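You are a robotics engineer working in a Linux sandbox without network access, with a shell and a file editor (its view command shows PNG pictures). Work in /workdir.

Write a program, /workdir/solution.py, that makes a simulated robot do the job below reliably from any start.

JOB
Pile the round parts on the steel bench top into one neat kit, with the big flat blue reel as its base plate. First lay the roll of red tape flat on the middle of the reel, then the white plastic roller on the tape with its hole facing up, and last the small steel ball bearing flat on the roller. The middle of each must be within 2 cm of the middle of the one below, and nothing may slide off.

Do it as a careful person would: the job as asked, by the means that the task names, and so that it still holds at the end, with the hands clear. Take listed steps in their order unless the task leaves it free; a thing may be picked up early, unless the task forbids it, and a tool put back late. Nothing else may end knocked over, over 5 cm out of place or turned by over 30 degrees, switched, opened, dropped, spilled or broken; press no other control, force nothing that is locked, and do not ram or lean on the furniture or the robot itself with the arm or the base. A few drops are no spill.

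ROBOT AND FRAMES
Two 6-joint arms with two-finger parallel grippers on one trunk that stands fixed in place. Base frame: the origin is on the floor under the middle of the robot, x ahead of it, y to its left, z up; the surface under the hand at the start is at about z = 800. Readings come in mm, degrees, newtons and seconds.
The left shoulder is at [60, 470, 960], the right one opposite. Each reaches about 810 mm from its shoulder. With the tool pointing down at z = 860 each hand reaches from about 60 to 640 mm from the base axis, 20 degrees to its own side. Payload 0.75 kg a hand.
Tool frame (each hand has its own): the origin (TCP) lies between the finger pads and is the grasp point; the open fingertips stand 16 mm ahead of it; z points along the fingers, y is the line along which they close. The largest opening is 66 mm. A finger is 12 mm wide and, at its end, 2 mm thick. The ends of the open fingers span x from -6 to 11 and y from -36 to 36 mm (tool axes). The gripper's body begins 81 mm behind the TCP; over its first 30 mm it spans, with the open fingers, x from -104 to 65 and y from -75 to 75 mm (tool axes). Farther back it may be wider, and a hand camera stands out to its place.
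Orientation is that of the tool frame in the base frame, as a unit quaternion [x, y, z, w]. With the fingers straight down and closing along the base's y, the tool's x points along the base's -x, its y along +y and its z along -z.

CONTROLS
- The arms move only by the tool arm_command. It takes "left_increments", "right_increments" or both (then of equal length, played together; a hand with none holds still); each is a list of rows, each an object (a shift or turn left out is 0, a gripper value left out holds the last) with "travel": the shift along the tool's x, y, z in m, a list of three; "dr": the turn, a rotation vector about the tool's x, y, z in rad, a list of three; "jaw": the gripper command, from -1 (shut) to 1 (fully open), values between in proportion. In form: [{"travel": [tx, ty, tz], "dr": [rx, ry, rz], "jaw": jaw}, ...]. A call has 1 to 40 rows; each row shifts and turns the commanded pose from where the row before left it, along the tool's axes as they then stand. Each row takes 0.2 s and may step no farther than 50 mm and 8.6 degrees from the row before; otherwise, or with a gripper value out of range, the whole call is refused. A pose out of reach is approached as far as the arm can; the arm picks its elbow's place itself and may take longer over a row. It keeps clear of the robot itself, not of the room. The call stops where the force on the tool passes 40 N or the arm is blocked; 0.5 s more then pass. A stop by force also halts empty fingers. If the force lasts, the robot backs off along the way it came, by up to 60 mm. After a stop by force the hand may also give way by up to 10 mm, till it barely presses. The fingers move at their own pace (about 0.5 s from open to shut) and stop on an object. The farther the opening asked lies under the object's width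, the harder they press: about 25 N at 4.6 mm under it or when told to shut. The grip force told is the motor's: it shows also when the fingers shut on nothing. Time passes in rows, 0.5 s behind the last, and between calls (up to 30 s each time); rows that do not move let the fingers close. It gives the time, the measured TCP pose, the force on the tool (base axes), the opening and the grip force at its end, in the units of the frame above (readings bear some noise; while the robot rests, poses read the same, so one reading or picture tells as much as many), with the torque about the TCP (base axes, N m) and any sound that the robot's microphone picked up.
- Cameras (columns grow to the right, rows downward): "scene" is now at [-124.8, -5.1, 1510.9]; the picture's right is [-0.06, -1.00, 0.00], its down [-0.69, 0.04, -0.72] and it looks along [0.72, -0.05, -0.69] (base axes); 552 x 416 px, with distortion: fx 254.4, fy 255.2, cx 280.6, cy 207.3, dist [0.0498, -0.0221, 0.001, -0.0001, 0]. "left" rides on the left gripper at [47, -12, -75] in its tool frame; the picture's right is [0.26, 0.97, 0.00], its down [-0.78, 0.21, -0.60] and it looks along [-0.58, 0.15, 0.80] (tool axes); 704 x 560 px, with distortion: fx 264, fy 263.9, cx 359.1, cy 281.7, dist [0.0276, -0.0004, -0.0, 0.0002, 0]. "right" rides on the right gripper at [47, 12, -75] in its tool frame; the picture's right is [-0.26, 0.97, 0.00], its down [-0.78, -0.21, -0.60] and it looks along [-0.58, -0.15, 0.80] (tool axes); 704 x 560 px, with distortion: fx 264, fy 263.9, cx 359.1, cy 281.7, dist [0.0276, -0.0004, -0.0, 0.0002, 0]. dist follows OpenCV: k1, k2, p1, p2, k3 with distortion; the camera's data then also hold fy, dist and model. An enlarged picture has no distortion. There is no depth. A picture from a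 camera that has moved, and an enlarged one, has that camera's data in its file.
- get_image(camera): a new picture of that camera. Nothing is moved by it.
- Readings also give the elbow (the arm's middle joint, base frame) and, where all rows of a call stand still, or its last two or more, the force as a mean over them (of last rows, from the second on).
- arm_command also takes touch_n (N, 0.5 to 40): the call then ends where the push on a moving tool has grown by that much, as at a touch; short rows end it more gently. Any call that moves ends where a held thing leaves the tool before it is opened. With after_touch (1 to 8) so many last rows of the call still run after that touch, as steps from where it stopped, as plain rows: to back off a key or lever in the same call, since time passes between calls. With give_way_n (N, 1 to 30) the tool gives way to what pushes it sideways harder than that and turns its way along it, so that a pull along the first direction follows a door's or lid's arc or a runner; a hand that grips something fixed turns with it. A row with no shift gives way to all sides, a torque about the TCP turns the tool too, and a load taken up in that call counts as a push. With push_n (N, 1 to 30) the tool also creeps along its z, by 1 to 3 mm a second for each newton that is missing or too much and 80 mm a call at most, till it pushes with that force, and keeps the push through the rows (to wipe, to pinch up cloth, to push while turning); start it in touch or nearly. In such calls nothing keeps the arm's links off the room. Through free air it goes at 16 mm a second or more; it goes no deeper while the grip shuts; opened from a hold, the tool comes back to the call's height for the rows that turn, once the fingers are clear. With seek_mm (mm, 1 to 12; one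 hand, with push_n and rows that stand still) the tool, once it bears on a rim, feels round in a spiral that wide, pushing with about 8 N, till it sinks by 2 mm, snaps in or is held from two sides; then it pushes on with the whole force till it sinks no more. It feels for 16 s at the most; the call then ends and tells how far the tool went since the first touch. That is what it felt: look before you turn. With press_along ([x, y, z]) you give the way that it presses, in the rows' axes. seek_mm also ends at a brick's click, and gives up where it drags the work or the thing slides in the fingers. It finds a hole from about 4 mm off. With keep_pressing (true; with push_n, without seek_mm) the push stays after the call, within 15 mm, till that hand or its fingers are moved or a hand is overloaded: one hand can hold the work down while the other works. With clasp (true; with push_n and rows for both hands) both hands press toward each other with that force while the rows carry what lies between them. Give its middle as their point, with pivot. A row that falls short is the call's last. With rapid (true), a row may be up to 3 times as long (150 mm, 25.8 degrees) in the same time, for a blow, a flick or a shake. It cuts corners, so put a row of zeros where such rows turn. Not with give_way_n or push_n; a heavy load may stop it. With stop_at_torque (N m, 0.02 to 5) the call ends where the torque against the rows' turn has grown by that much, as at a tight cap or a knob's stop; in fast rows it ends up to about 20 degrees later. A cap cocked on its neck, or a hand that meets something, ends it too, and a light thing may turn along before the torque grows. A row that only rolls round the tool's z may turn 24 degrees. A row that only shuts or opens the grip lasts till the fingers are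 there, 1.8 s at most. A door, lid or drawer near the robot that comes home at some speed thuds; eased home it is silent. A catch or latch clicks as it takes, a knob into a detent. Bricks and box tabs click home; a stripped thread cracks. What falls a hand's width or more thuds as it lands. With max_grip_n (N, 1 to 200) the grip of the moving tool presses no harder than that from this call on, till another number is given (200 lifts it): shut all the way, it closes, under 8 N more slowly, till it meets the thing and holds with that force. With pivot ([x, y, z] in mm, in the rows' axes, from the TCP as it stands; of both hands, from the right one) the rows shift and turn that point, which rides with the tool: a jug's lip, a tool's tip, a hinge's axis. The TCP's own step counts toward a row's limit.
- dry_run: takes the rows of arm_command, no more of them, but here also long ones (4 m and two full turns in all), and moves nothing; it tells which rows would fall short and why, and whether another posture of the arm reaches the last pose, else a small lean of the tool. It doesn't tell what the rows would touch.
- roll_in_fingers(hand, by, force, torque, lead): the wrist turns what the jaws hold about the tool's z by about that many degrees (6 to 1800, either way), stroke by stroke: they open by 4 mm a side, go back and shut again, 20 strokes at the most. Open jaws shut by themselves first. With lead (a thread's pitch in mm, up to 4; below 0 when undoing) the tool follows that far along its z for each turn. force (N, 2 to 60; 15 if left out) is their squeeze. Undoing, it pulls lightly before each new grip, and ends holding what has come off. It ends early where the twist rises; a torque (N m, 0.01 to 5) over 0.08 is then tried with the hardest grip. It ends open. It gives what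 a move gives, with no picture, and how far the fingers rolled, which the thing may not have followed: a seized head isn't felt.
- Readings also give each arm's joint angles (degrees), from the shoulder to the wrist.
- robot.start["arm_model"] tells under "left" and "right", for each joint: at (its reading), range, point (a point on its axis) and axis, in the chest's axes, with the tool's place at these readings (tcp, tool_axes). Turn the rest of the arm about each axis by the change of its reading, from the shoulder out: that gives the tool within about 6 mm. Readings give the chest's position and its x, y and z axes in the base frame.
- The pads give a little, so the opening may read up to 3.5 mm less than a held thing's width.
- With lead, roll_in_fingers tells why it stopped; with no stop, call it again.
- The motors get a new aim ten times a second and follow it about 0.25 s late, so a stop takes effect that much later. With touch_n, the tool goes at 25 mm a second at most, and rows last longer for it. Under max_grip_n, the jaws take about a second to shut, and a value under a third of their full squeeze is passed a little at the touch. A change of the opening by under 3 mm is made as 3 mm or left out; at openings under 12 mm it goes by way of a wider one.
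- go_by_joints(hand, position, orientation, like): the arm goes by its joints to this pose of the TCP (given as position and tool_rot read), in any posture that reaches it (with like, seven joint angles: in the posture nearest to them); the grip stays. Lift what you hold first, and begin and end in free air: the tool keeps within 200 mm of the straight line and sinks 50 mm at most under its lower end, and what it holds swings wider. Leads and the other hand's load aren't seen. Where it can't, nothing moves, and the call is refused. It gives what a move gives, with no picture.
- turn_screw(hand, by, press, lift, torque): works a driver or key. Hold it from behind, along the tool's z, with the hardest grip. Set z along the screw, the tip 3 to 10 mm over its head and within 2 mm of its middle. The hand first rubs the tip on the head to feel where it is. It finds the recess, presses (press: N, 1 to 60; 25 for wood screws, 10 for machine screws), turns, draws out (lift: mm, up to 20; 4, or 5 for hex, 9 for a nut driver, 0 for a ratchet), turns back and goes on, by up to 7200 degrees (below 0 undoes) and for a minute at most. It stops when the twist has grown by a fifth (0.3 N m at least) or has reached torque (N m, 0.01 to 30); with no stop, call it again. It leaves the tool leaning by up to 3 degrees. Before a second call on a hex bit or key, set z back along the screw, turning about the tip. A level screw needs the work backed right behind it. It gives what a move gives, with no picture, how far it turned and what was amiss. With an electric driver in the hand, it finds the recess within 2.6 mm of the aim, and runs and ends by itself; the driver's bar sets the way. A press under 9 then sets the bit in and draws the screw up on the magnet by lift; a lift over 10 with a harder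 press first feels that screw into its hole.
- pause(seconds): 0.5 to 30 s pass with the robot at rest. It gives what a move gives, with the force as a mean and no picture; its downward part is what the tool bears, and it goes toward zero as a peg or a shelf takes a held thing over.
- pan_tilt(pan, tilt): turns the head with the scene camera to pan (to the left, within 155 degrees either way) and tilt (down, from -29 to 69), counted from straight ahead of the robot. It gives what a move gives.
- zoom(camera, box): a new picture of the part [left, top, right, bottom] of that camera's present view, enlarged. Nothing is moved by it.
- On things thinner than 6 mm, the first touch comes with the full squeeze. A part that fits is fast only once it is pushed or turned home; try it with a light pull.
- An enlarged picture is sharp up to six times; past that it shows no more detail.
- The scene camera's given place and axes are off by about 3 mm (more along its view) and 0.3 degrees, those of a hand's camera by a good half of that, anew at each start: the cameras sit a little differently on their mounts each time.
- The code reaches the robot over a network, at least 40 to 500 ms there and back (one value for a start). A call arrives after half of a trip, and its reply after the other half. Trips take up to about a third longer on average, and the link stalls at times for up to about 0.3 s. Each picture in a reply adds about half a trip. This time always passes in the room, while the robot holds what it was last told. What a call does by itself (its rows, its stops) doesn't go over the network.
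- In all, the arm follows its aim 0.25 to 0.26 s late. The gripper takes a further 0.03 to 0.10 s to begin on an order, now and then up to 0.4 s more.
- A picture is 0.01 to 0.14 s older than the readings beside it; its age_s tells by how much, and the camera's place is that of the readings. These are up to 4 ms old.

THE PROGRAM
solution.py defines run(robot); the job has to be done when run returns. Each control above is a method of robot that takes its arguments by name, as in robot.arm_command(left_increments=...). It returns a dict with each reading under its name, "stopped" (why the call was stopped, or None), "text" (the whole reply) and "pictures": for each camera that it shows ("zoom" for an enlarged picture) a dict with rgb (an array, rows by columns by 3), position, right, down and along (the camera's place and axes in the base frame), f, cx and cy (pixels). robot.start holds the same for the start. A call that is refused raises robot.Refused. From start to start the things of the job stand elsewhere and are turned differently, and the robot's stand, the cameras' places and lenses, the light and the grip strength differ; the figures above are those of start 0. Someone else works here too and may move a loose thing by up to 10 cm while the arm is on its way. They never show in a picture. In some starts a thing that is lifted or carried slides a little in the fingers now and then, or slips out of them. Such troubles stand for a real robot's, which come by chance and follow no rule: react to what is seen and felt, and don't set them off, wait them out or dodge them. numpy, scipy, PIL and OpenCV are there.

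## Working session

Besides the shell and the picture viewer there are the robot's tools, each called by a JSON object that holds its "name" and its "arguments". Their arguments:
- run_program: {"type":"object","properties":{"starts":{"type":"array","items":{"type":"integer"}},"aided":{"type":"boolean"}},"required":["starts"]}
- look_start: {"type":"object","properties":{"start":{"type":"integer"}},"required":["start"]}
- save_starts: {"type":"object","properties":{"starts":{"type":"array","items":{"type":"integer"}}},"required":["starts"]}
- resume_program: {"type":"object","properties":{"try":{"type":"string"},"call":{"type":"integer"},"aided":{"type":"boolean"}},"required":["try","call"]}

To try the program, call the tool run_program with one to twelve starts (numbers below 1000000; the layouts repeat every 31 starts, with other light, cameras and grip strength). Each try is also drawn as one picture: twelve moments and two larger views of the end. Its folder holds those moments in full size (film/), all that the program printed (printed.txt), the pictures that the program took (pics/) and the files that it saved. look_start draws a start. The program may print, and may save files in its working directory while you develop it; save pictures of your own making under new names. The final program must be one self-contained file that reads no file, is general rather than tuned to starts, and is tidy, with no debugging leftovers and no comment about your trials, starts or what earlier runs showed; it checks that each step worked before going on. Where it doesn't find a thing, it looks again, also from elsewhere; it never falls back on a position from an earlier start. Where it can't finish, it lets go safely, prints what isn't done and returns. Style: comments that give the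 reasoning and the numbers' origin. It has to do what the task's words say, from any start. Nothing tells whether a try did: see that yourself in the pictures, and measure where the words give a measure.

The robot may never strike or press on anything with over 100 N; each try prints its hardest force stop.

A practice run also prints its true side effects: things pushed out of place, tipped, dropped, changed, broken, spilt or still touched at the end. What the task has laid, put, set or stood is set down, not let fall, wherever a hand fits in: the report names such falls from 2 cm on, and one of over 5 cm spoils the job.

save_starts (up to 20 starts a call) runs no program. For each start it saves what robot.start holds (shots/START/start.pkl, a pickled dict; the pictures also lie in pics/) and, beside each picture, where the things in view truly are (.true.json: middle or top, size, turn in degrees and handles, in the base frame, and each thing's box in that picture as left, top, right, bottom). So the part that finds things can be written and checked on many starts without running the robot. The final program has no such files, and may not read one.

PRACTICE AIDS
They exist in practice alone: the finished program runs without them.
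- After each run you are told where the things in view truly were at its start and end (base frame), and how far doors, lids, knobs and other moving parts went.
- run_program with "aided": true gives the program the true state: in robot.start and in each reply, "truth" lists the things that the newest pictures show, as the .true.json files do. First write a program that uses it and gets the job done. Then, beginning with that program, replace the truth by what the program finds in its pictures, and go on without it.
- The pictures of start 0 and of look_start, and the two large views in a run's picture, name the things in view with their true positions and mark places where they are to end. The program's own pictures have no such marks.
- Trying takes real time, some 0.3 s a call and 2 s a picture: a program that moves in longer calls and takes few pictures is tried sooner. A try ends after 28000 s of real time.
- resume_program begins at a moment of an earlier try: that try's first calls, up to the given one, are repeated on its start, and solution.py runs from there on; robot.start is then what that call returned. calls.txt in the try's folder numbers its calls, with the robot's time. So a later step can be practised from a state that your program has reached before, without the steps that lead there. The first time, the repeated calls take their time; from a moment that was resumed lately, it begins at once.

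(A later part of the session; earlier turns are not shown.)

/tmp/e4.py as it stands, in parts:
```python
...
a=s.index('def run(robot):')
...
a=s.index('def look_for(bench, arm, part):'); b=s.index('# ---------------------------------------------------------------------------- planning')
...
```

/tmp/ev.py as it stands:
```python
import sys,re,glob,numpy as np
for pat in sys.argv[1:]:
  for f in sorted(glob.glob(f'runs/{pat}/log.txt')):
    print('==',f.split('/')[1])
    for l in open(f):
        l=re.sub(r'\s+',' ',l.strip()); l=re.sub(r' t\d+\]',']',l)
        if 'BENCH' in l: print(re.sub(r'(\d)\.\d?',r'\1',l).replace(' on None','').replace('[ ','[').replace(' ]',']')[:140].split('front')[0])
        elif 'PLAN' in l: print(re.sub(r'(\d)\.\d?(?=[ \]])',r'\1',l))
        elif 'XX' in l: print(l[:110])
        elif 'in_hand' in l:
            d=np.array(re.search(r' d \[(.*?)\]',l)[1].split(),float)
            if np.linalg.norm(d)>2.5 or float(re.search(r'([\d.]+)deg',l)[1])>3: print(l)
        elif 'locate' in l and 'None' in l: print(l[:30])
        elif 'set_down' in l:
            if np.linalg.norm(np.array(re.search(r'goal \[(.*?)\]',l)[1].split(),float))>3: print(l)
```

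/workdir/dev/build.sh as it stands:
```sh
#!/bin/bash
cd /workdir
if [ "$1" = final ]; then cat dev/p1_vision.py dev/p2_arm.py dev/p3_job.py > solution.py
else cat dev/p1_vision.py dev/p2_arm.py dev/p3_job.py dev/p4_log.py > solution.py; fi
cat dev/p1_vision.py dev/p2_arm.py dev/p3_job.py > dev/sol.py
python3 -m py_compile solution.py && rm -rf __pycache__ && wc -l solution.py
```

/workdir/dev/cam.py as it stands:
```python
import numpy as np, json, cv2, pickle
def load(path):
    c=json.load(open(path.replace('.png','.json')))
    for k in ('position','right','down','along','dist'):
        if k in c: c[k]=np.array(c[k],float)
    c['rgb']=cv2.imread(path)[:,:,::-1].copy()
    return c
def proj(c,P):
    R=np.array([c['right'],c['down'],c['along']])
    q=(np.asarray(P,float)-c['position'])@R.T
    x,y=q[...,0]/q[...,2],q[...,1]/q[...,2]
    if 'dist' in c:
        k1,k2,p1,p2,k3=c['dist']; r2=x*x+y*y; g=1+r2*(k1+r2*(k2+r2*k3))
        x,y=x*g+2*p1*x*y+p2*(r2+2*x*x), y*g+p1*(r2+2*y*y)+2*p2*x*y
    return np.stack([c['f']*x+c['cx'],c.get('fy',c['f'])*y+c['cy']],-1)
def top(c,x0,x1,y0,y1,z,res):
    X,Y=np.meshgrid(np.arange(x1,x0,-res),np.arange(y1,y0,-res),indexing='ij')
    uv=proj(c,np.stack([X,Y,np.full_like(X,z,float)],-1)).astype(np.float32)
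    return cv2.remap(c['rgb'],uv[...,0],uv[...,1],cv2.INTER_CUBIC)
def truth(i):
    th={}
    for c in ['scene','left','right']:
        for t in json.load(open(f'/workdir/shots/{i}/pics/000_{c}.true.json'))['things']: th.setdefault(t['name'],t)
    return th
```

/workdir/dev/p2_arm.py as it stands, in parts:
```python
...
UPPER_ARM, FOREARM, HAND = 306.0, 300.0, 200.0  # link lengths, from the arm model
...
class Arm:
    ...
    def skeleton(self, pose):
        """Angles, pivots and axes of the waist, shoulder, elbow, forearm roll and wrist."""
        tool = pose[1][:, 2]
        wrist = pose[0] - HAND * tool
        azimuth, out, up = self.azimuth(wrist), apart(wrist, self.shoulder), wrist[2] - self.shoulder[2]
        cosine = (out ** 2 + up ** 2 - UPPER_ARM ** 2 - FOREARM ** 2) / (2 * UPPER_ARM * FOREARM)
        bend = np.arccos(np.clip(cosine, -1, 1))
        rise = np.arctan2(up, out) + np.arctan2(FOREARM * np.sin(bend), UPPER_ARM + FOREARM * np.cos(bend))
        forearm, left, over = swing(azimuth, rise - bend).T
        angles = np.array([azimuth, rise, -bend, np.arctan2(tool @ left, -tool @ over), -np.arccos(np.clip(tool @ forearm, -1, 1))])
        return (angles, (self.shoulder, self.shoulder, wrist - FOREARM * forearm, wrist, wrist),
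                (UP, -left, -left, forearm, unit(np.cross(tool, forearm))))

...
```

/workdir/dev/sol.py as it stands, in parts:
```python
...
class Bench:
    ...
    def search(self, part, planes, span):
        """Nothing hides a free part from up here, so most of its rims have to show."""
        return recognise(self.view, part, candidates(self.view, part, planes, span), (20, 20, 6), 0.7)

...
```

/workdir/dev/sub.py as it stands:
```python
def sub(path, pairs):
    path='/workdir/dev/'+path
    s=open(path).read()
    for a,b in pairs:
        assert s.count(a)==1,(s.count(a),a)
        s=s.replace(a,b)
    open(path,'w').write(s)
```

View /workdir/runs/019_start121/film.png

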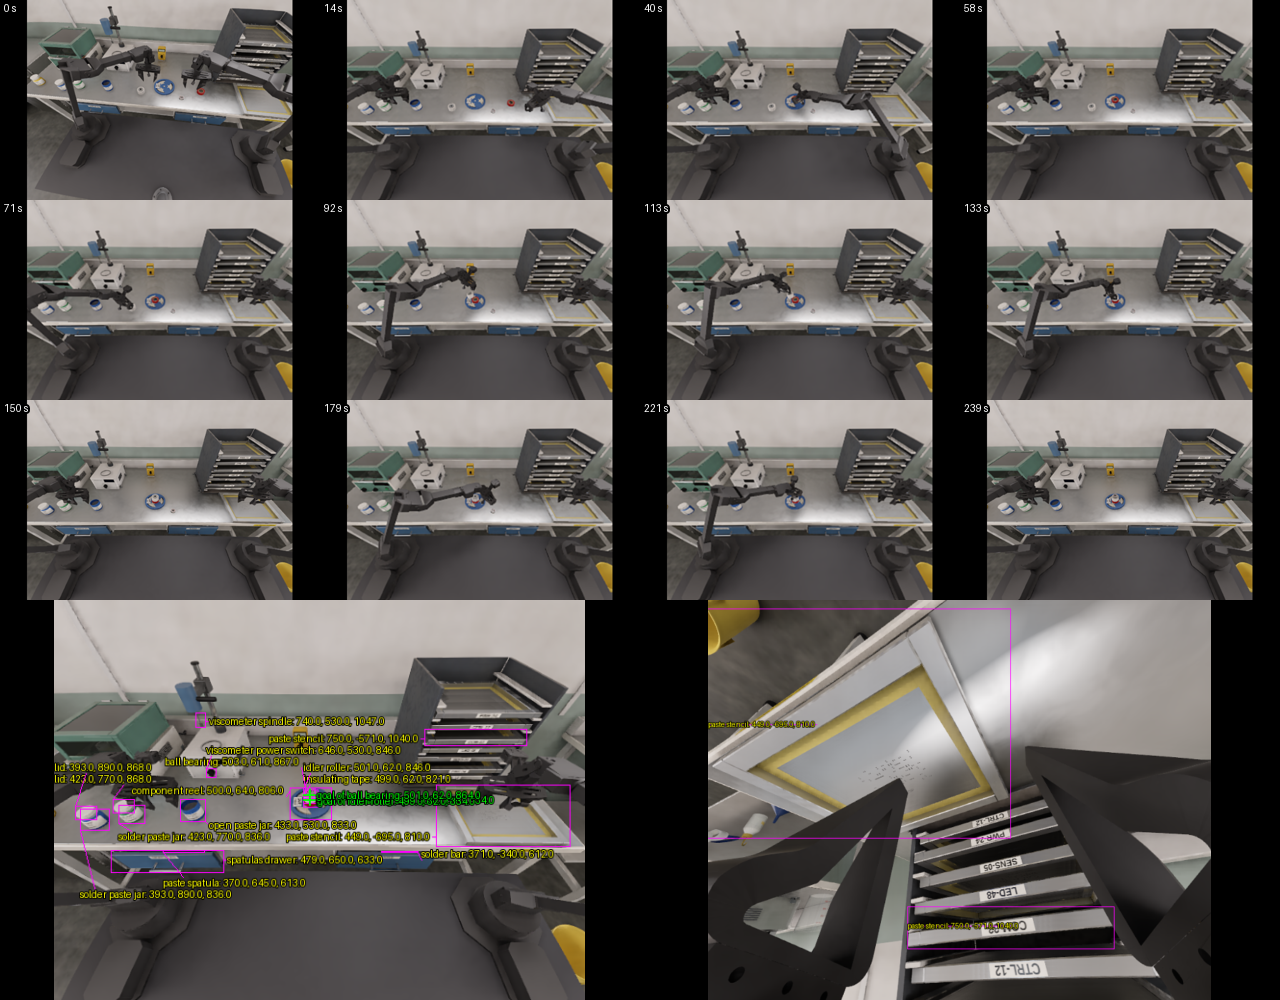

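```bash
cd /workdir; python3 - <<'E'
import glob,re,numpy as np
n=0
for f in sorted(glob.glob('runs/01[1-9]_*/log.txt')):
    L=open(f).read().split('\n'); part=None
    for i,l in enumerate(L):
        if 'PLAN' in l and 'lean at' not in l: part=l.split()[4]; n+=1; k=0
        if 'jaw 0 ' in l: k=i
        if 'in_hand [' in l:
            d=np.array(re.search(r' d \[(.*?)\]',l)[1].split(),float)
            if np.linalg.norm(d)>3.2:
                nxt=next((x for x in L[i:] if 'XX' in x or 'set_down' in x),'')
                print(f.split('/')[1],part,'slide',d,l.split()[-1],'->',re.sub(' +',' ',nxt)[:75])
        if 'XX follow' in l and 'left the tool' in l:
            gos=sum(' go ' in x for x in L[k:i])
            print(f.split('/')[1],part,'OUT after',gos,'moves, row',re.search(r'row (\d+)',l)[1])
print(n,'moves')
E
```

```text
011_start0 bearing OUT after 45 moves, row 8
011_start6 roller OUT after 45 moves, row 13
011_start6 bearing OUT after 80 moves, row 9
011_start7 tape slide [-1.2 -0.3 10.4] 1.4deg -> [29 t42] set_down: off goal [ 0.1 -1.1 0.6]
011_start7 bearing OUT after 39 moves, row 7
011_start8 bearing OUT after 40 moves, row 7
011_start9 roller slide [3.3 0.3 6.1] 2.2deg -> [62 t77] set_down: off goal [ 0.1 -2.5 -0.4]
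012_start13 tape slide [7.4 0.6 7.4] 1.2deg -> [69 t95] XX follow the right arm stopped in row 7 (right hand): the held th
012_start13 tape OUT after 3 moves, row 7
012_start13 roller slide [ 3.  -0.2  3. ] 1.7deg -> [138 t188] set_down: off goal [ 1.3 0.4 -0.9]
012_start16 tape OUT after 1 moves, row 7
012_start19 tape slide [ 1.6  2.8 -1.2] 0.3deg -> [43 t62] set_down: off goal [1. 0.6 0.6]
012_start19 bearing OUT after 0 moves, row 5
012_start19 bearing slide [3.3 1.1 3.4] 1.4deg -> [158 t238] set_down: off goal [ 0.6 0.1 -0.3]
012_start20 roller OUT after 1 moves, row 10
012_start20 roller slide [ 3.3 -0.5  6.3] 2.0deg -> [80 t102] set_down: off goal [ 0.4 -0.1 12.1]
012_start21 roller OUT after 0 moves, row 5
012_start21 roller slide [ 4.1 -0.8  2.9] 3.3deg -> [81 t110] set_down: off goal [0.1 1.2 1.5]
012_start23 roller slide [-0.9  3.1  0.1] 0.6deg -> [62 t81] set_down: off goal [-1. 0.1 -0.5]
017_start112 tape slide [0.3 2.7 1.8] 0.6deg -> [32 t43] set_down: off goal [0.2 0.8 1.3]
017_start112 roller OUT after 1 moves, row 12
018_start29 tape OUT after 1 moves, row 13
018_start3 roller OUT after 1 moves, row 6
019_start121 roller slide [ 8.2  0.  16.8] 0.5deg -> [54 t88] XX follow the left arm stopped in row 5 (left hand): the held thin
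019_start121 roller OUT after 2 moves, row 5
019_start121 bearing OUT after 0 moves, row 5
206 moves
```

```bash
cd /workdir; dev/build.sh >/dev/null; python3 -m pyflakes dev/sol.py 2>&1 | head; awk 'length>118{print FILENAME": "FNR": "length}' dev/p[123]_*.py; wc -l dev/sol.py; python3 - <<'E'
import ast,re
src=open('/workdir/dev/sol.py').read(); t=ast.parse(src)
names=[n.name for n in ast.walk(t) if isinstance(n,(ast.FunctionDef,ast.ClassDef))]+[x.id for n in t.body if isinstance(n,ast.Assign) for tg in n.targets for x in ast.walk(tg) if isinstance(x,ast.Name)]
print([n for n in names if len(re.findall(r'\b'+n+r'\b',src))<2])
for f in ast.walk(t):
    if isinstance(f,ast.FunctionDef):
        st={x.id for x in ast.walk(f) if isinstance(x,ast.Name) and isinstance(x.ctx,ast.Store)}|{a.arg for a in f.args.args}
        ld={x.id for x in ast.walk(f) if isinstance(x,ast.Name) and isinstance(x.ctx,ast.Load)}
        if st-ld-{'_','self'}: print(f.name,st-ld)
E
```

```text
python3.13: No module named pyflakes
dev/p2_arm.py: 79: 132
1049 dev/sol.py
[]
```

```bash
cd /workdir/dev; python3 - <<'E'
from sub import sub
sub('p2_arm.py', [
("""        angles = np.array([azimuth, rise, -bend, np.arctan2(tool @ left, -tool @ over), -np.arccos(np.clip(tool @ forearm, -1, 1))])
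        return (angles, (self.shoulder, self.shoulder, wrist - FOREARM * forearm, wrist, wrist),
""","""        roll, pitch = np.arctan2(tool @ left, -tool @ over), np.arccos(np.clip(tool @ forearm, -1, 1))
        return (np.array([azimuth, rise, -bend, roll, -pitch]),
                (self.shoulder, self.shoulder, wrist - FOREARM * forearm, wrist, wrist),
"""),
])
E
./build.sh
```

```text
1138 solution.py
```

{"name": "run_program", "arguments": {"starts": [125,126,127,128,129,130,131,132,133,134,135,136], "aided": false}}

```text
start 125: the program ran to its end; ended at 120 s after 96 calls; force stops 0; side effects: none; picture: runs/020_start125/film.png
truly, at the start (base frame, mm): insulating tape middle [538.0, -249.0, 809.0], turned -165.0 degrees; component reel middle [573.0, -70.0, 806.0], turned -6.0 degrees; idler roller middle [367.0, 129.0, 815.0], turned 126.0 degrees; ball bearing middle [339.0, -283.0, 806.0], turned -27.0 degrees; open paste jar middle [460.0, 442.0, 833.0], turned -90.0 degrees; bars drawer middle [479.0, -300.0, 633.0], slid to 0.0 (shut 0.0, open 363.0); solder bar middle [371.0, -390.0, 612.0], turned -88.0 degrees; solder bar middle [373.0, -209.0, 612.0], turned -87.0 degrees
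truly, at the end (base frame, mm): insulating tape middle [573.0, -72.0, 821.0], turned -152.0 degrees; component reel middle [573.0, -70.0, 806.0], turned -6.0 degrees; idler roller middle [367.0, 129.0, 815.0], turned 126.0 degrees; ball bearing middle [339.0, -283.0, 806.0], turned -27.0 degrees; open paste jar middle [460.0, 442.0, 833.0], turned -90.0 degrees; lid middle [450.0, 682.0, 868.0], turned -80.0 degrees; solder paste jar middle [450.0, 682.0, 836.0], turned -80.0 degrees; paste stencil middle [449.0, -745.0, 810.0], turned 90.0 degrees; lid middle [420.0, 802.0, 868.0], turned -105.0 degrees; solder paste jar middle [420.0, 802.0, 836.0], turned -105.0 degrees; viscometer power switch middle [646.0, 480.0, 846.0], turned to 0.0 degrees (shut 0.0, open 90.0); paste spatula middle [370.0, 595.0, 613.0], turned -96.0 degrees; solder bar middle [371.0, -390.0, 612.0], turned -88.0 degrees; spatulas drawer middle [479.0, 600.0, 633.0], slid to 0.0 (shut 0.0, open 363.0); viscometer spindle middle [740.0, 480.0, 1047.0], turned to 0.0 degrees (shut 0.0, open 360.0); bars drawer middle [479.0, -300.0, 633.0], slid to 0.0 (shut 0.0, open 363.0)
truly, parts that move: bars drawer slides from 0 (shut) to 363 (open) mm: 0 at the start, 0 to 0 on the way, 0 at the end; viscometer power switch turns from 0 (shut) to 90 (open) degrees: 0 at the start, 0 to 0 on the way, 0 at the end; spatulas drawer slides from 0 (shut) to 363 (open) mm: 0 at the start, 0 to 0 on the way, 0 at the end; viscometer spindle turns from 0 (shut) to 360 (open) degrees: 0 at the start, 0 to 0 on the way, 0 at the end; tension gauge power switch turns from 0 (shut) to 90 (open) degrees: 0 at the start, 0 to 0 on the way, 0 at the end; viscometer head slides from 0 (shut) to 56 (open) mm: 0 at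 the start, 0 to 0 on the way, 0 at the end
Once more: there is no safe way to move the tape.
Once more: there is no safe way to move the tape.
Once more: there is no safe way to move the tape.
Not in place: tape, roller, bearing.

start 126: the program ran to its end; ended at 141 s after 103 calls; force stops 0; side effects: none; picture: runs/020_start126/film.png
truly, at the start (base frame, mm): insulating tape middle [567.0, -171.0, 809.0], turned 131.0 degrees; component reel middle [394.0, -115.0, 806.0], turned -1.0 degrees; idler roller middle [322.0, 21.0, 815.0], turned -98.0 degrees; ball bearing middle [381.0, -297.0, 806.0], turned 157.0 degrees; bars drawer middle [479.0, -300.0, 633.0], slid to 0.0 (shut 0.0, open 363.0); open paste jar middle [460.0, 377.0, 833.0], turned -90.0 degrees; solder bar middle [371.0, -390.0, 612.0], turned -88.0 degrees; paste stencil middle [750.0, -621.0, 1040.0], turned -90.0 degrees; paste stencil middle [764.0, -622.0, 992.0], turned -90.0 degrees; paste stencil middle [750.0, -622.0, 896.0], turned -90.0 degrees; paste stencil middle [770.0, -618.0, 944.0], turned -90.0 degrees; paste stencil middle [449.0, -745.0, 810.0], turned 90.0 degrees; paste stencil middle [770.0, -623.0, 1088.0], turned -90.0 degrees; solder bar middle [373.0, -209.0, 612.0], turned -87.0 degrees; paste stencil middle [764.0, -621.0, 1136.0], turned -90.0 degrees; paste stencil middle [764.0, -620.0, 848.0], turned -90.0 degrees
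truly, at the end (base frame, mm): insulating tape middle [395.0, -115.0, 821.0], turned 108.0 degrees; component reel middle [394.0, -115.0, 806.0], turned -1.0 degrees; idler roller middle [395.0, -115.0, 846.0], turned -126.0 degrees; ball bearing middle [397.0, -113.0, 867.0], turned 149.0 degrees; lid middle [450.0, 617.0, 868.0], turned -80.0 degrees; solder paste jar middle [450.0, 617.0, 836.0], turned -80.0 degrees; open paste jar middle [460.0, 377.0, 833.0], turned -90.0 degrees; lid middle [420.0, 737.0, 868.0], turned -105.0 degrees; solder paste jar middle [420.0, 737.0, 836.0], turned -105.0 degrees; paste stencil middle [449.0, -745.0, 810.0], turned 90.0 degrees; viscometer power switch middle [646.0, 480.0, 846.0], turned to 0.0 degrees (shut 0.0, open 90.0); paste spatula middle [370.0, 595.0, 613.0], turned -96.0 degrees; spatulas drawer middle [479.0, 600.0, 633.0], slid to 0.0 (shut 0.0, open 363.0); solder bar middle [371.0, -390.0, 612.0], turned -88.0 degrees; viscometer spindle middle [740.0, 480.0, 1047.0], turned to 0.0 degrees (shut 0.0, open 360.0); paste stencil middle [750.0, -621.0, 1040.0], turned -90.0 degrees
truly, parts that move: bars drawer slides from 0 (shut) to 363 (open) mm: 0 at the start, 0 to 0 on the way, 0 at the end; viscometer power switch turns from 0 (shut) to 90 (open) degrees: 0 at the start, 0 to 0 on the way, 0 at the end; spatulas drawer slides from 0 (shut) to 363 (open) mm: 0 at the start, 0 to 0 on the way, 0 at the end; viscometer spindle turns from 0 (shut) to 360 (open) degrees: 0 at the start, 0 to 0 on the way, 0 at the end; tension gauge power switch turns from 0 (shut) to 90 (open) degrees: 0 at the start, 0 to 0 on the way, 0 at the end
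The kit is complete.

start 127: the program ran to its end; ended at 151 s after 117 calls; force stops 0; side effects: none; picture: runs/020_start127/film.png
truly, at the start (base frame, mm): insulating tape middle [558.0, -295.0, 809.0], turned 111.0 degrees; component reel middle [516.0, -19.0, 806.0], turned 21.0 degrees; idler roller middle [479.0, 151.0, 815.0], turned -33.0 degrees; ball bearing middle [478.0, -281.0, 806.0], turned -62.0 degrees; solder bar middle [423.0, -209.0, 612.0], turned -87.0 degrees; bars drawer middle [529.0, -300.0, 633.0], slid to 0.0 (shut 0.0, open 363.0)
truly, at the end (base frame, mm): insulating tape middle [515.0, -17.0, 821.0], turned -157.0 degrees; component reel middle [516.0, -19.0, 806.0], turned 22.0 degrees; idler roller middle [519.0, -15.0, 846.0], turned -16.0 degrees; ball bearing middle [518.0, -16.0, 867.0], turned -2.0 degrees; open paste jar middle [510.0, 434.0, 833.0], turned -90.0 degrees; lid middle [500.0, 674.0, 868.0], turned -80.0 degrees; solder paste jar middle [500.0, 674.0, 836.0], turned -80.0 degrees; lid middle [470.0, 794.0, 868.0], turned -105.0 degrees; paste stencil middle [499.0, -745.0, 810.0], turned 90.0 degrees; solder paste jar middle [470.0, 794.0, 836.0], turned -105.0 degrees; paste spatula middle [420.0, 595.0, 613.0], turned -96.0 degrees; viscometer power switch middle [696.0, 480.0, 846.0], turned to 0.0 degrees (shut 0.0, open 90.0); solder bar middle [421.0, -390.0, 612.0], turned -88.0 degrees; spatulas drawer middle [529.0, 600.0, 633.0], slid to 0.0 (shut 0.0, open 363.0)
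truly, parts that move: bars drawer slides from 0 (shut) to 363 (open) mm: 0 at the start, 0 to 0 on the way, 0 at the end; spatulas drawer slides from 0 (shut) to 363 (open) mm: 0 at the start, 0 to 0 on the way, 0 at the end; viscometer power switch turns from 0 (shut) to 90 (open) degrees: 0 at the start, 0 to 0 on the way, 0 at the end; tension gauge power switch turns from 0 (shut) to 90 (open) degrees: 0 at the start, 0 to 0 on the way, 0 at the end
Once more: the tape is no longer where it was.
The kit is complete.

start 128: the program ran to its end; ended at 161 s after 100 calls; force stops 0; side effects: none; picture: runs/020_start128/film.png
truly, at the start (base frame, mm): insulating tape middle [564.0, -187.0, 809.0], turned 27.0 degrees; component reel middle [581.0, -8.0, 806.0], turned 77.0 degrees; idler roller middle [343.0, 162.0, 815.0], turned 19.0 degrees; ball bearing middle [339.0, -303.0, 806.0], turned -18.0 degrees
truly, at the end (base frame, mm): insulating tape middle [580.0, -8.0, 821.0], turned 80.0 degrees; component reel middle [581.0, -8.0, 806.0], turned 77.0 degrees; idler roller middle [580.0, -8.0, 846.0], turned -6.0 degrees; ball bearing middle [580.0, -7.0, 867.0], turned 52.0 degrees; open paste jar middle [424.0, 480.0, 833.0], turned -90.0 degrees; lid middle [414.0, 720.0, 868.0], turned -80.0 degrees; solder paste jar middle [414.0, 720.0, 836.0], turned -80.0 degrees; paste stencil middle [449.0, -745.0, 810.0], turned 90.0 degrees; viscometer power switch middle [646.0, 480.0, 846.0], turned to 0.0 degrees (shut 0.0, open 90.0); lid middle [384.0, 840.0, 868.0], turned -105.0 degrees; solder paste jar middle [384.0, 840.0, 836.0], turned -105.0 degrees; paste spatula middle [369.0, 595.0, 613.0], turned -95.0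 degrees; solder bar middle [372.0, -390.0, 612.0], turned -88.0 degrees; spatulas drawer middle [479.0, 600.0, 633.0], slid to 0.0 (shut 0.0, open 363.0); viscometer spindle middle [740.0, 480.0, 1047.0], turned to 0.0 degrees (shut 0.0, open 360.0); paste stencil middle [750.0, -620.0, 1040.0], turned -90.0 degrees
truly, parts that move: viscometer power switch turns from 0 (shut) to 90 (open) degrees: 0 at the start, 0 to 0 on the way, 0 at the end; spatulas drawer slides from 0 (shut) to 363 (open) mm: 0 at the start, 0 to 0 on the way, 0 at the end; viscometer spindle turns from 0 (shut) to 360 (open) degrees: 0 at the start, 0 to 0 on the way, 0 at the end; bars drawer slides from 0 (shut) to 363 (open) mm: 0 at the start, 0 to 0 on the way, 0 at the end; tension gauge power switch turns from 0 (shut) to 90 (open) degrees: 0 at the start, 0 to 0 on the way, 0 at the end; paste mixer start button slides from 0 (shut) to 4 (open) mm: -0 at the start, -0 to -0 on the way, -0 at the end
The kit is complete.

start 129: the program ran to its end; ended at 126 s after 103 calls; force stops 0; side effects: none; picture: runs/020_start129/film.png
truly, at the start (base frame, mm): insulating tape middle [425.0, -347.0, 809.0], turned 107.0 degrees; component reel middle [425.0, -93.0, 806.0], turned 8.0 degrees; idler roller middle [362.0, 98.0, 815.0], turned 168.0 degrees; ball bearing middle [380.0, -255.0, 806.0], turned 141.0 degrees; paste stencil middle [750.0, -621.0, 1040.0], turned -90.0 degrees; paste stencil middle [764.0, -621.0, 1136.0], turned -90.0 degrees; paste stencil middle [770.0, -623.0, 1088.0], turned -90.0 degrees; paste stencil middle [764.0, -622.0, 992.0], turned -90.0 degrees; bars drawer middle [479.0, -300.0, 633.0], slid to 0.0 (shut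 0.0, open 363.0)
truly, at the end (base frame, mm): insulating tape middle [426.0, -92.0, 821.0], turned 134.0 degrees; component reel middle [425.0, -93.0, 806.0], turned 8.0 degrees; idler roller middle [427.0, -90.0, 846.0], turned 124.0 degrees; ball bearing middle [426.0, -89.0, 867.0], turned 154.0 degrees; lid middle [450.0, 637.0, 868.0], turned -80.0 degrees; solder paste jar middle [450.0, 637.0, 836.0], turned -80.0 degrees; open paste jar middle [460.0, 397.0, 833.0], turned -90.0 degrees; lid middle [420.0, 757.0, 868.0], turned -105.0 degrees; solder paste jar middle [420.0, 757.0, 836.0], turned -105.0 degrees; paste stencil middle [449.0, -745.0, 810.0], turned 90.0 degrees; viscometer power switch middle [646.0, 480.0, 846.0], turned to 0.0 degrees (shut 0.0, open 90.0); paste spatula middle [370.0, 595.0, 613.0], turned -96.0 degrees; solder bar middle [371.0, -390.0, 612.0], turned -88.0 degrees; spatulas drawer middle [479.0, 600.0, 633.0], slid to 0.0 (shut 0.0, open 363.0); viscometer spindle middle [740.0, 480.0, 1047.0], turned to 0.0 degrees (shut 0.0, open 360.0); bars drawer middle [479.0, -300.0, 633.0], slid to 0.0 (shut 0.0, open 363.0)
truly, parts that move: bars drawer slides from 0 (shut) to 363 (open) mm: 0 at the start, 0 to 0 on the way, 0 at the end; viscometer power switch turns from 0 (shut) to 90 (open) degrees: 0 at the start, 0 to 0 on the way, 0 at the end; spatulas drawer slides from 0 (shut) to 363 (open) mm: 0 at the start, 0 to 0 on the way, 0 at the end; viscometer spindle turns from 0 (shut) to 360 (open) degrees: 0 at the start, 0 to 0 on the way, 0 at the end; paste mixer start button slides from 0 (shut) to 4 (open) mm: -0 at the start, -0 to -0 on the way, -0 at the end
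The kit is complete.

start 130: the program ran to its end; ended at 238 s after 176 calls; force stops 0; side effects: none; picture: runs/020_start130/film.png
truly, at the start (base frame, mm): insulating tape middle [711.0, -219.0, 809.0], turned -42.0 degrees; component reel middle [610.0, 69.0, 806.0], turned 3.0 degrees; idler roller middle [405.0, 269.0, 815.0], turned 105.0 degrees; ball bearing middle [518.0, -256.0, 806.0], turned -84.0 degrees; paste stencil middle [449.0, -745.0, 810.0], turned 90.0 degrees
truly, at the end (base frame, mm): insulating tape middle [610.0, 70.0, 821.0], turned 0.0 degrees; component reel middle [610.0, 69.0, 806.0], turned 3.0 degrees; idler roller middle [611.0, 69.0, 846.0], turned 159.0 degrees; ball bearing middle [611.0, 69.0, 867.0], turned -35.0 degrees; open paste jar middle [514.0, 480.0, 833.0], turned -90.0 degrees; solder paste jar middle [504.0, 720.0, 836.0], turned -80.0 degrees; paste stencil middle [449.0, -745.0, 810.0], turned 90.0 degrees; viscometer power switch middle [646.0, 480.0, 846.0], turned to 0.0 degrees (shut 0.0, open 90.0); lid middle [474.0, 840.0, 868.0], turned -105.0 degrees; paste spatula middle [370.0, 595.0, 613.0], turned -96.0 degrees; solder paste jar middle [474.0, 840.0, 836.0], turned -105.0 degrees; spatulas drawer middle [479.0, 600.0, 633.0], slid to 0.0 (shut 0.0, open 363.0); solder bar middle [371.0, -390.0, 612.0], turned -88.0 degrees; viscometer spindle middle [740.0, 480.0, 1047.0], turned to 0.0 degrees (shut 0.0, open 360.0); paste stencil middle [750.0, -621.0, 1040.0], turned -90.0 degrees; bars drawer middle [479.0, -300.0, 633.0], slid to 0.0 (shut 0.0, open 363.0)
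truly, parts that move: viscometer power switch turns from 0 (shut) to 90 (open) degrees: 0 at the start, 0 to 0 on the way, 0 at the end; spatulas drawer slides from 0 (shut) to 363 (open) mm: 0 at the start, 0 to 0 on the way, 0 at the end; viscometer spindle turns from 0 (shut) to 360 (open) degrees: 0 at the start, 0 to 0 on the way, 0 at the end; bars drawer slides from 0 (shut) to 363 (open) mm: 0 at the start, 0 to 0 on the way, 0 at the end; tension gauge power switch turns from 0 (shut) to 90 (open) degrees: 0 at the start, 0 to 0 on the way, 0 at the end
Once more: the tape is no longer where it was.
The kit is complete.

start 131: the program ran to its end; ended at 142 s after 101 calls; force stops 0; side effects: none; picture: runs/020_start131/film.png
truly, at the start (base frame, mm): insulating tape middle [442.0, -328.0, 809.0], turned 97.0 degrees; component reel middle [373.0, -8.0, 806.0], turned -18.0 degrees; idler roller middle [345.0, 287.0, 815.0], turned 173.0 degrees; ball bearing middle [389.0, -154.0, 806.0], turned 81.0 degrees; solder bar middle [373.0, -209.0, 612.0], turned -87.0 degrees; bars drawer middle [479.0, -300.0, 633.0], slid to 0.0 (shut 0.0, open 363.0); open paste jar middle [381.0, 480.0, 833.0], turned -90.0 degrees; solder bar middle [371.0, -390.0, 612.0], turned -88.0 degrees
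truly, at the end (base frame, mm): insulating tape middle [376.0, -3.0, 821.0], turned 133.0 degrees; component reel middle [373.0, -8.0, 806.0], turned -18.0 degrees; idler roller middle [375.0, -5.0, 846.0], turned 149.0 degrees; ball bearing middle [377.0, 0.0, 867.0], turned 91.0 degrees; open paste jar middle [381.0, 480.0, 833.0], turned -90.0 degrees; lid middle [371.0, 720.0, 868.0], turned -80.0 degrees; solder paste jar middle [371.0, 720.0, 836.0], turned -80.0 degrees; paste stencil middle [449.0, -745.0, 810.0], turned 90.0 degrees; viscometer power switch middle [646.0, 480.0, 846.0], turned to 0.0 degrees (shut 0.0, open 90.0); solder paste jar middle [341.0, 840.0, 836.0], turned -105.0 degrees; paste spatula middle [370.0, 595.0, 613.0], turned -96.0 degrees; solder bar middle [371.0, -390.0, 612.0], turned -88.0 degrees; spatulas drawer middle [479.0, 600.0, 633.0], slid to 0.0 (shut 0.0, open 363.0); viscometer spindle middle [740.0, 480.0, 1047.0], turned to 0.0 degrees (shut 0.0, open 360.0); paste stencil middle [750.0, -621.0, 1040.0], turned -90.0 degrees; bars drawer middle [479.0, -300.0, 633.0], slid to 0.0 (shut 0.0, open 363.0)
truly, parts that move: bars drawer slides from 0 (shut) to 363 (open) mm: 0 at the start, 0 to 0 on the way, 0 at the end; viscometer power switch turns from 0 (shut) to 90 (open) degrees: 0 at the start, 0 to 0 on the way, 0 at the end; spatulas drawer slides from 0 (shut) to 363 (open) mm: 0 at the start, 0 to 0 on the way, 0 at the end; viscometer spindle turns from 0 (shut) to 360 (open) degrees: 0 at the start, 0 to 0 on the way, 0 at the end; paste mixer start button slides from 0 (shut) to 4 (open) mm: -0 at the start, -0 to -0 on the way, -0 at the end; tension gauge power switch turns from 0 (shut) to 90 (open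) degrees: 0 at the start, 0 to 0 on the way, 0 at the end
The kit is complete.

start 132: the program ran to its end; ended at 167 s after 115 calls; force stops 0; side effects: none; picture: runs/020_start132/film.png
truly, at the start (base frame, mm): insulating tape middle [432.0, -267.0, 809.0], turned -58.0 degrees; component reel middle [418.0, -70.0, 806.0], turned 66.0 degrees; idler roller middle [441.0, 105.0, 815.0], turned -172.0 degrees; ball bearing middle [351.0, -252.0, 806.0], turned -107.0 degrees; open paste jar middle [460.0, 363.0, 833.0], turned -90.0 degrees; bars drawer middle [479.0, -300.0, 633.0], slid to 0.0 (shut 0.0, open 363.0); solder bar middle [371.0, -390.0, 612.0], turned -88.0 degrees; paste stencil middle [449.0, -745.0, 810.0], turned 90.0 degrees
truly, at the end (base frame, mm): insulating tape middle [420.0, -68.0, 821.0], turned -17.0 degrees; component reel middle [418.0, -70.0, 806.0], turned 66.0 degrees; idler roller middle [419.0, -67.0, 846.0], turned 175.0 degrees; ball bearing middle [419.0, -64.0, 867.0], turned -96.0 degrees; lid middle [450.0, 603.0, 868.0], turned -80.0 degrees; solder paste jar middle [450.0, 603.0, 836.0], turned -80.0 degrees; open paste jar middle [460.0, 363.0, 833.0], turned -90.0 degrees; lid middle [420.0, 723.0, 868.0], turned -105.0 degrees; solder paste jar middle [420.0, 723.0, 836.0], turned -105.0 degrees; paste stencil middle [449.0, -745.0, 810.0], turned 90.0 degrees; viscometer power switch middle [646.0, 480.0, 846.0], turned to 0.0 degrees (shut 0.0, open 90.0); paste spatula middle [370.0, 595.0, 613.0], turned -96.0 degrees; spatulas drawer middle [479.0, 600.0, 633.0], slid to 0.0 (shut 0.0, open 363.0); solder bar middle [371.0, -390.0, 612.0], turned -88.0 degrees; viscometer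 spindle middle [740.0, 480.0, 1047.0], turned to 0.0 degrees (shut 0.0, open 360.0); bars drawer middle [479.0, -300.0, 633.0], slid to 0.0 (shut 0.0, open 363.0)
truly, parts that move: bars drawer slides from 0 (shut) to 363 (open) mm: 0 at the start, 0 to 0 on the way, 0 at the end; viscometer power switch turns from 0 (shut) to 90 (open) degrees: 0 at the start, 0 to 0 on the way, 0 at the end; spatulas drawer slides from 0 (shut) to 363 (open) mm: 0 at the start, 0 to 0 on the way, 0 at the end; viscometer spindle turns from 0 (shut) to 360 (open) degrees: 0 at the start, 0 to 0 on the way, 0 at the end; tension gauge power switch turns from 0 (shut) to 90 (open) degrees: 0 at the start, 0 to 0 on the way, 0 at the end
Once more: the tape is no longer where it was.
The kit is complete.

start 133: the program ran to its end; ended at 122 s after 99 calls; force stops 0; side effects: none; picture: runs/020_start133/film.png
truly, at the start (base frame, mm): insulating tape middle [473.0, -346.0, 809.0], turned -61.0 degrees; component reel middle [390.0, -17.0, 806.0], turned 3.0 degrees; idler roller middle [471.0, 199.0, 815.0], turned -77.0 degrees; ball bearing middle [455.0, -224.0, 806.0], turned -178.0 degrees; open paste jar middle [386.0, 430.0, 833.0], turned -90.0 degrees; solder bar middle [373.0, -259.0, 612.0], turned -87.0 degrees
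truly, at the end (base frame, mm): insulating tape middle [392.0, -13.0, 821.0], turned -24.0 degrees; component reel middle [390.0, -17.0, 806.0], turned 3.0 degrees; idler roller middle [389.0, -8.0, 846.0], turned -113.0 degrees; ball bearing middle [390.0, -6.0, 867.0], turned -156.0 degrees; open paste jar middle [386.0, 430.0, 833.0], turned -90.0 degrees; lid middle [376.0, 670.0, 868.0], turned -80.0 degrees; solder paste jar middle [376.0, 670.0, 836.0], turned -80.0 degrees; solder paste jar middle [346.0, 790.0, 836.0], turned -105.0 degrees; viscometer power switch middle [646.0, 430.0, 846.0], turned to 0.0 degrees (shut 0.0, open 90.0); paste stencil middle [449.0, -795.0, 810.0], turned 90.0 degrees; paste spatula middle [369.0, 545.0, 613.0], turned -95.0 degrees; solder bar middle [372.0, -440.0, 612.0], turned -88.0 degrees; spatulas drawer middle [479.0, 550.0, 633.0], slid to 0.0 (shut 0.0, open 363.0); bars drawer middle [479.0, -350.0, 633.0], slid to 0.0 (shut 0.0, open 363.0); viscometer spindle middle [740.0, 430.0, 1047.0], turned to 0.0 degrees (shut 0.0, open 360.0)
truly, parts that move: viscometer power switch turns from 0 (shut) to 90 (open) degrees: 0 at the start, 0 to 0 on the way, 0 at the end; paste mixer start button slides from 0 (shut) to 4 (open) mm: -0 at the start, -0 to -0 on the way, -0 at the end; spatulas drawer slides from 0 (shut) to 363 (open) mm: 0 at the start, 0 to 0 on the way, 0 at the end; viscometer spindle turns from 0 (shut) to 360 (open) degrees: 0 at the start, 0 to 0 on the way, 0 at the end; bars drawer slides from 0 (shut) to 363 (open) mm: 0 at the start, 0 to 0 on the way, 0 at the end; tension gauge power switch turns from 0 (shut) to 90 (open) degrees: 0 at the start, 0 to 0 on the way, 0 at the end
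The kit is complete.

start 134: the program ran to its end; ended at 206 s after 143 calls; force stops 0; side effects: none; picture: runs/020_start134/film.png
truly, at the start (base frame, mm): insulating tape middle [366.0, -185.0, 809.0], turned 68.0 degrees; component reel middle [575.0, -10.0, 806.0], turned -149.0 degrees; idler roller middle [490.0, 281.0, 815.0], turned -165.0 degrees; ball bearing middle [334.0, -81.0, 806.0], turned -133.0 degrees
truly, at the end (base frame, mm): insulating tape middle [576.0, -9.0, 821.0], turned 137.0 degrees; component reel middle [575.0, -10.0, 806.0], turned -149.0 degrees; idler roller middle [575.0, -10.0, 846.0], turned 151.0 degrees; ball bearing middle [575.0, -11.0, 867.0], turned 175.0 degrees; open paste jar middle [460.0, 469.0, 833.0], turned -90.0 degrees; lid middle [450.0, 709.0, 868.0], turned -80.0 degrees; solder paste jar middle [450.0, 709.0, 836.0], turned -80.0 degrees; lid middle [420.0, 829.0, 868.0], turned -105.0 degrees; viscometer power switch middle [646.0, 430.0, 846.0], turned to 0.0 degrees (shut 0.0, open 90.0); paste stencil middle [449.0, -795.0, 810.0], turned 90.0 degrees; solder paste jar middle [420.0, 829.0, 836.0], turned -105.0 degrees; paste spatula middle [370.0, 545.0, 613.0], turned -96.0 degrees; solder bar middle [371.0, -440.0, 612.0], turned -88.0 degrees; spatulas drawer middle [479.0, 550.0, 633.0], slid to 0.0 (shut 0.0, open 363.0); bars drawer middle [479.0, -350.0, 633.0], slid to 0.0 (shut 0.0, open 363.0); viscometer spindle middle [740.0, 430.0, 1047.0], turned to 0.0 degrees (shut 0.0, open 360.0)
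truly, parts that move: viscometer power switch turns from 0 (shut) to 90 (open) degrees: 0 at the start, 0 to 0 on the way, 0 at the end; spatulas drawer slides from 0 (shut) to 363 (open) mm: 0 at the start, 0 to 0 on the way, 0 at the end; viscometer spindle turns from 0 (shut) to 360 (open) degrees: 0 at the start, 0 to 0 on the way, 0 at the end; bars drawer slides from 0 (shut) to 363 (open) mm: 0 at the start, 0 to 0 on the way, 0 at the end; tension gauge power switch turns from 0 (shut) to 90 (open) degrees: 0 at the start, 0 to 0 on the way, 0 at the end; viscometer head slides from 0 (shut) to 56 (open) mm: 0 at the start, 0 to 0 on the way, 0 at the end; paste mixer start button slides from 0 (shut) to 4 (open) mm: -0 at the start, -0 to -0 on the way, -0 at the end
Once more: the tape is no longer where it was.
The kit is complete.

start 135: the program ran to its end; ended at 133 s after 110 calls; force stops 0; side effects: none; picture: runs/020_start135/film.png
truly, at the start (base frame, mm): insulating tape middle [426.0, -264.0, 809.0], turned 84.0 degrees; component reel middle [453.0, -10.0, 806.0], turned 84.0 degrees; idler roller middle [482.0, 136.0, 815.0], turned -102.0 degrees; ball bearing middle [353.0, -163.0, 806.0], turned -171.0 degrees; open paste jar middle [393.0, 480.0, 833.0], turned -90.0 degrees
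truly, at the end (base frame, mm): insulating tape middle [455.0, -8.0, 821.0], turned 104.0 degrees; component reel middle [453.0, -10.0, 806.0], turned 84.0 degrees; idler roller middle [457.0, -8.0, 846.0], turned -114.0 degrees; ball bearing middle [456.0, -8.0, 867.0], turned -167.0 degrees; open paste jar middle [393.0, 480.0, 833.0], turned -90.0 degrees; lid middle [383.0, 720.0, 868.0], turned -80.0 degrees; solder paste jar middle [383.0, 720.0, 836.0], turned -80.0 degrees; paste stencil middle [449.0, -745.0, 810.0], turned 90.0 degrees; viscometer power switch middle [646.0, 480.0, 846.0], turned to 0.0 degrees (shut 0.0, open 90.0); lid middle [353.0, 840.0, 868.0], turned -105.0 degrees; solder paste jar middle [353.0, 840.0, 836.0], turned -105.0 degrees; paste spatula middle [369.0, 595.0, 613.0], turned -95.0 degrees; solder bar middle [372.0, -390.0, 612.0], turned -88.0 degrees; spatulas drawer middle [479.0, 600.0, 633.0], slid to 0.0 (shut 0.0, open 363.0); viscometer spindle middle [740.0, 480.0, 1047.0], turned to 0.0 degrees (shut 0.0, open 360.0); bars drawer middle [479.0, -300.0, 633.0], slid to 0.0 (shut 0.0, open 363.0)
truly, parts that move: viscometer power switch turns from 0 (shut) to 90 (open) degrees: 0 at the start, 0 to 0 on the way, 0 at the end; spatulas drawer slides from 0 (shut) to 363 (open) mm: 0 at the start, 0 to 0 on the way, 0 at the end; viscometer spindle turns from 0 (shut) to 360 (open) degrees: 0 at the start, 0 to 0 on the way, 0 at the end; bars drawer slides from 0 (shut) to 363 (open) mm: 0 at the start, 0 to 0 on the way, 0 at the end; tension gauge power switch turns from 0 (shut) to 90 (open) degrees: 0 at the start, 0 to 0 on the way, 0 at the end
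The kit is complete.

start 136: the program ran to its end; ended at 154 s after 118 calls; force stops 0; side effects: none; picture: runs/020_start136/film.png
truly, at the start (base frame, mm): insulating tape middle [624.0, -355.0, 809.0], turned -111.0 degrees; component reel middle [491.0, -144.0, 806.0], turned 0.0 degrees; idler roller middle [501.0, 41.0, 815.0], turned -73.0 degrees; ball bearing middle [323.0, -385.0, 806.0], turned 115.0 degrees; open paste jar middle [460.0, 301.0, 833.0], turned -90.0 degrees; solder bar middle [373.0, -209.0, 612.0], turned -87.0 degrees; solder bar middle [371.0, -390.0, 612.0], turned -88.0 degrees; bars drawer middle [479.0, -300.0, 633.0], slid to 0.0 (shut 0.0, open 363.0)
truly, at the end (base frame, mm): insulating tape middle [495.0, -144.0, 821.0], turned -63.0 degrees; component reel middle [491.0, -144.0, 806.0], turned 0.0 degrees; idler roller middle [494.0, -143.0, 846.0], turned -85.0 degrees; ball bearing middle [497.0, -143.0, 867.0], turned 133.0 degrees; lid middle [450.0, 541.0, 868.0], turned -80.0 degrees; solder paste jar middle [450.0, 541.0, 836.0], turned -80.0 degrees; lid middle [420.0, 661.0, 868.0], turned -105.0 degrees; solder paste jar middle [420.0, 661.0, 836.0], turned -105.0 degrees; open paste jar middle [460.0, 301.0, 833.0], turned -90.0 degrees; paste stencil middle [449.0, -745.0, 810.0], turned 90.0 degrees; viscometer power switch middle [646.0, 480.0, 846.0], turned to 0.0 degrees (shut 0.0, open 90.0); paste spatula middle [370.0, 595.0, 613.0], turned -96.0 degrees; solder bar middle [371.0, -390.0, 612.0], turned -88.0 degrees; spatulas drawer middle [479.0, 600.0, 633.0], slid to 0.0 (shut 0.0, open 363.0); viscometer spindle middle [740.0, 480.0, 1047.0], turned to 0.0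 degrees (shut 0.0, open 360.0); lid middle [450.0, 901.0, 868.0], turned -90.0 degrees
truly, parts that move: bars drawer slides from 0 (shut) to 363 (open) mm: 0 at the start, 0 to 0 on the way, 0 at the end; viscometer power switch turns from 0 (shut) to 90 (open) degrees: 0 at the start, 0 to 0 on the way, 0 at the end; spatulas drawer slides from 0 (shut) to 363 (open) mm: 0 at the start, 0 to 0 on the way, 0 at the end; viscometer spindle turns from 0 (shut) to 360 (open) degrees: 0 at the start, 0 to 0 on the way, 0 at the end; paste mixer start button slides from 0 (shut) to 4 (open) mm: -0 at the start, -0 to -0 on the way, -0 at the end; tension gauge power switch turns from 0 (shut) to 90 (open) degrees: 0 at the start, 0 to 0 on the way, 0 at the end
Once more: the tape is no longer where it was.
The kit is complete.
```

```bash
cd /workdir; python3 /tmp/ev.py 020_start125 | cut -c1-170; grep " rec " runs/020_start125/log.txt | grep " 0.7 " | sed 's/  */ /g' | head -24; cat dev/looks.py
```

```text
== 020_start125
[7] BENCH reel [567 -73 812]; tape [533 -251 819]; roller [361 124 830]; bearing [335 -286 812]; 
[7] PLAN right tape cost 1 tilt 28 yaws 0 0 reel [567 -73 812 ]
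[39] BENCH tape [579 -75 819]; roller [361 124 830]; bearing [335 -286 812]; 
[54] XX look_for found reel [587.8 -51.2 812. ]
[54] XX plan there is no safe way to move the tape
[58] BENCH tape [579 -75 819]; roller [361 124 830]; bearing [335 -286 812]; 
[73] XX look_for found reel [588.3 -51.6 812. ]
[73] XX plan there is no safe way to move the tape
[77] BENCH tape [579 -75 819]; roller [361 124 830]; bearing [335 -286 812]; 
[92] XX look_for found reel [589.5 -52.2 812. ]
[92] XX plan there is no safe way to move the tape
[96] BENCH tape [579 -75 819]; roller [361 124 830]; bearing [335 -286 812]; 
[7 t5] rec reel 0.7 shares [100. 100.] [571.8 -73.5 807.4] 0.3deg
[7 t5] rec tape 0.7 shares [100. 100. 100.] [ 537.8 -253.1 814.8] 0.6deg
[7 t5] rec roller 0.7 shares [100. 100. 100. 89.] [365.3 125.6 824.3] 0.6deg
[7 t5] rec bearing 0.7 shares [100. 100. 100. 68.] [ 338.8 -288.1 807.5] 0.4deg
[39 t46] rec reel 0.7 NONE
[39 t46] rec tape 0.7 shares [100. 96. 100.] [572.3 -75. 825.7] 0.6deg
[39 t46] rec roller 0.7 shares [100. 100. 100. 89.] [365.1 125.5 824.5] 0.6deg
[39 t46] rec bearing 0.7 shares [100. 100. 100. 67.] [ 338.9 -288.2 807.4] 0.6deg
[58 t68] rec reel 0.7 NONE
[58 t68] rec tape 0.7 shares [100. 96. 100.] [572.2 -75. 825.8] 0.6deg
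[58 t68] rec roller 0.7 shares [100. 100. 100. 89.] [365.1 125.5 824.6] 0.6deg
[58 t68] rec bearing 0.7 shares [100. 100. 100. 67.] [ 338.8 -288.1 807.6] 0.7deg
[77 t92] rec reel 0.7 NONE
[77 t92] rec tape 0.7 shares [100. 96. 100.] [572.1 -75. 825.9] 0.6deg
[77 t92] rec roller 0.7 shares [100. 100. 100. 86.] [365.1 125.5 824.6] 0.6deg
[77 t92] rec bearing 0.7 shares [100. 100. 100. 62.] [ 339. -288.2 807.3] 0.7deg
[96 t117] rec reel 0.7 NONE
[96 t117] rec tape 0.7 shares [100. 96. 100.] [572.1 -75. 825.9] 0.6deg
[96 t117] rec roller 0.7 shares [100. 100. 100. 89.] [365.3 125.5 824.4] 0.6deg
[96 t117] rec bearing 0.7 shares [100. 100. 100. 67.] [ 338.9 -288.2 807.4] 0.6deg
import sys,glob,pickle,re; sys.path.insert(0,'/workdir/dev')
from sol import *
import sol
from cam import load
np.set_printoptions(precision=1,suppress=True,linewidth=200)
PARTS={p.name:p for p in KIT}
def looks(d,kind=None,part=None):
    C=pickle.load(open(d+'/looks.pkl','rb'))
    hand=[f for f in sorted(glob.glob(d+'/pics/*_left.png')+glob.glob(d+'/pics/*_right.png')) if '/000_' not in f]
    for c in C:
        if c['kind']=='survey' or (kind and c['kind']!=kind) or (part and c['part']!=part): continue
        f=hand[c['n']['hand']]
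        v=View(load(f)); v.origin,v.axes=c['origin'],c['axes']; c['file']=f
        yield c,v
def surveys(d):
    z=sorted(glob.glob(d+'/pics/*_zoom.png')); g=[]
    for f in z:
        n=int(f.split('/')[-1][:3])
        if g and n==g[-1][-1][0]+1: g[-1].append((n,f))
        else: g.append([(n,f)])
    C=[c for c in pickle.load(open(d+'/looks.pkl','rb')) if c['kind']=='survey']
    for c,x in zip(C,g): yield c,stitch([load(f) for _,f in x]),x[0][1]
def overlay(f,v,seen,rings,size=480,text=''):
    pic=load(f)
    fr=turn_between(UP,seen.axis)
    A=np.linspace(0,2*np.pi,48,endpoint=False); C=np.stack([np.cos(A),np.sin(A),0*A],1)@fr.T
    P=[v.project(seen.top+r*C-d*seen.axis) for r,d in rings]
    al=np.clip(np.vstack(P),0,v.size); c=(al.min(0)+al.max(0))/2; h=(al.max(0)-al.min(0)).max()*0.6; k=size/2/h
    im=cv2.warpAffine(pic['rgb'][:,:,::-1],np.array([[k,0,size/2-k*c[0]],[0,k,size/2-k*c[1]]]),(size,size),flags=cv2.INTER_CUBIC)
    for p in P:
        for q in (p-c)*k+size/2: cv2.circle(im,tuple(np.int32(q)),1,(0,255,0),-1)
    cv2.putText(im,f[5:].replace('/pics','')+' '+text,(4,14),0,0.45,(0,255,255),1)
    return im
def sheet(out,path='/tmp/m.png',cols=3):
    while len(out)%cols: out.append(out[0]*0)
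    cv2.imwrite(path,np.vstack([np.hstack(out[i:i+cols]) for i in range(0,len(out),cols)]))
```

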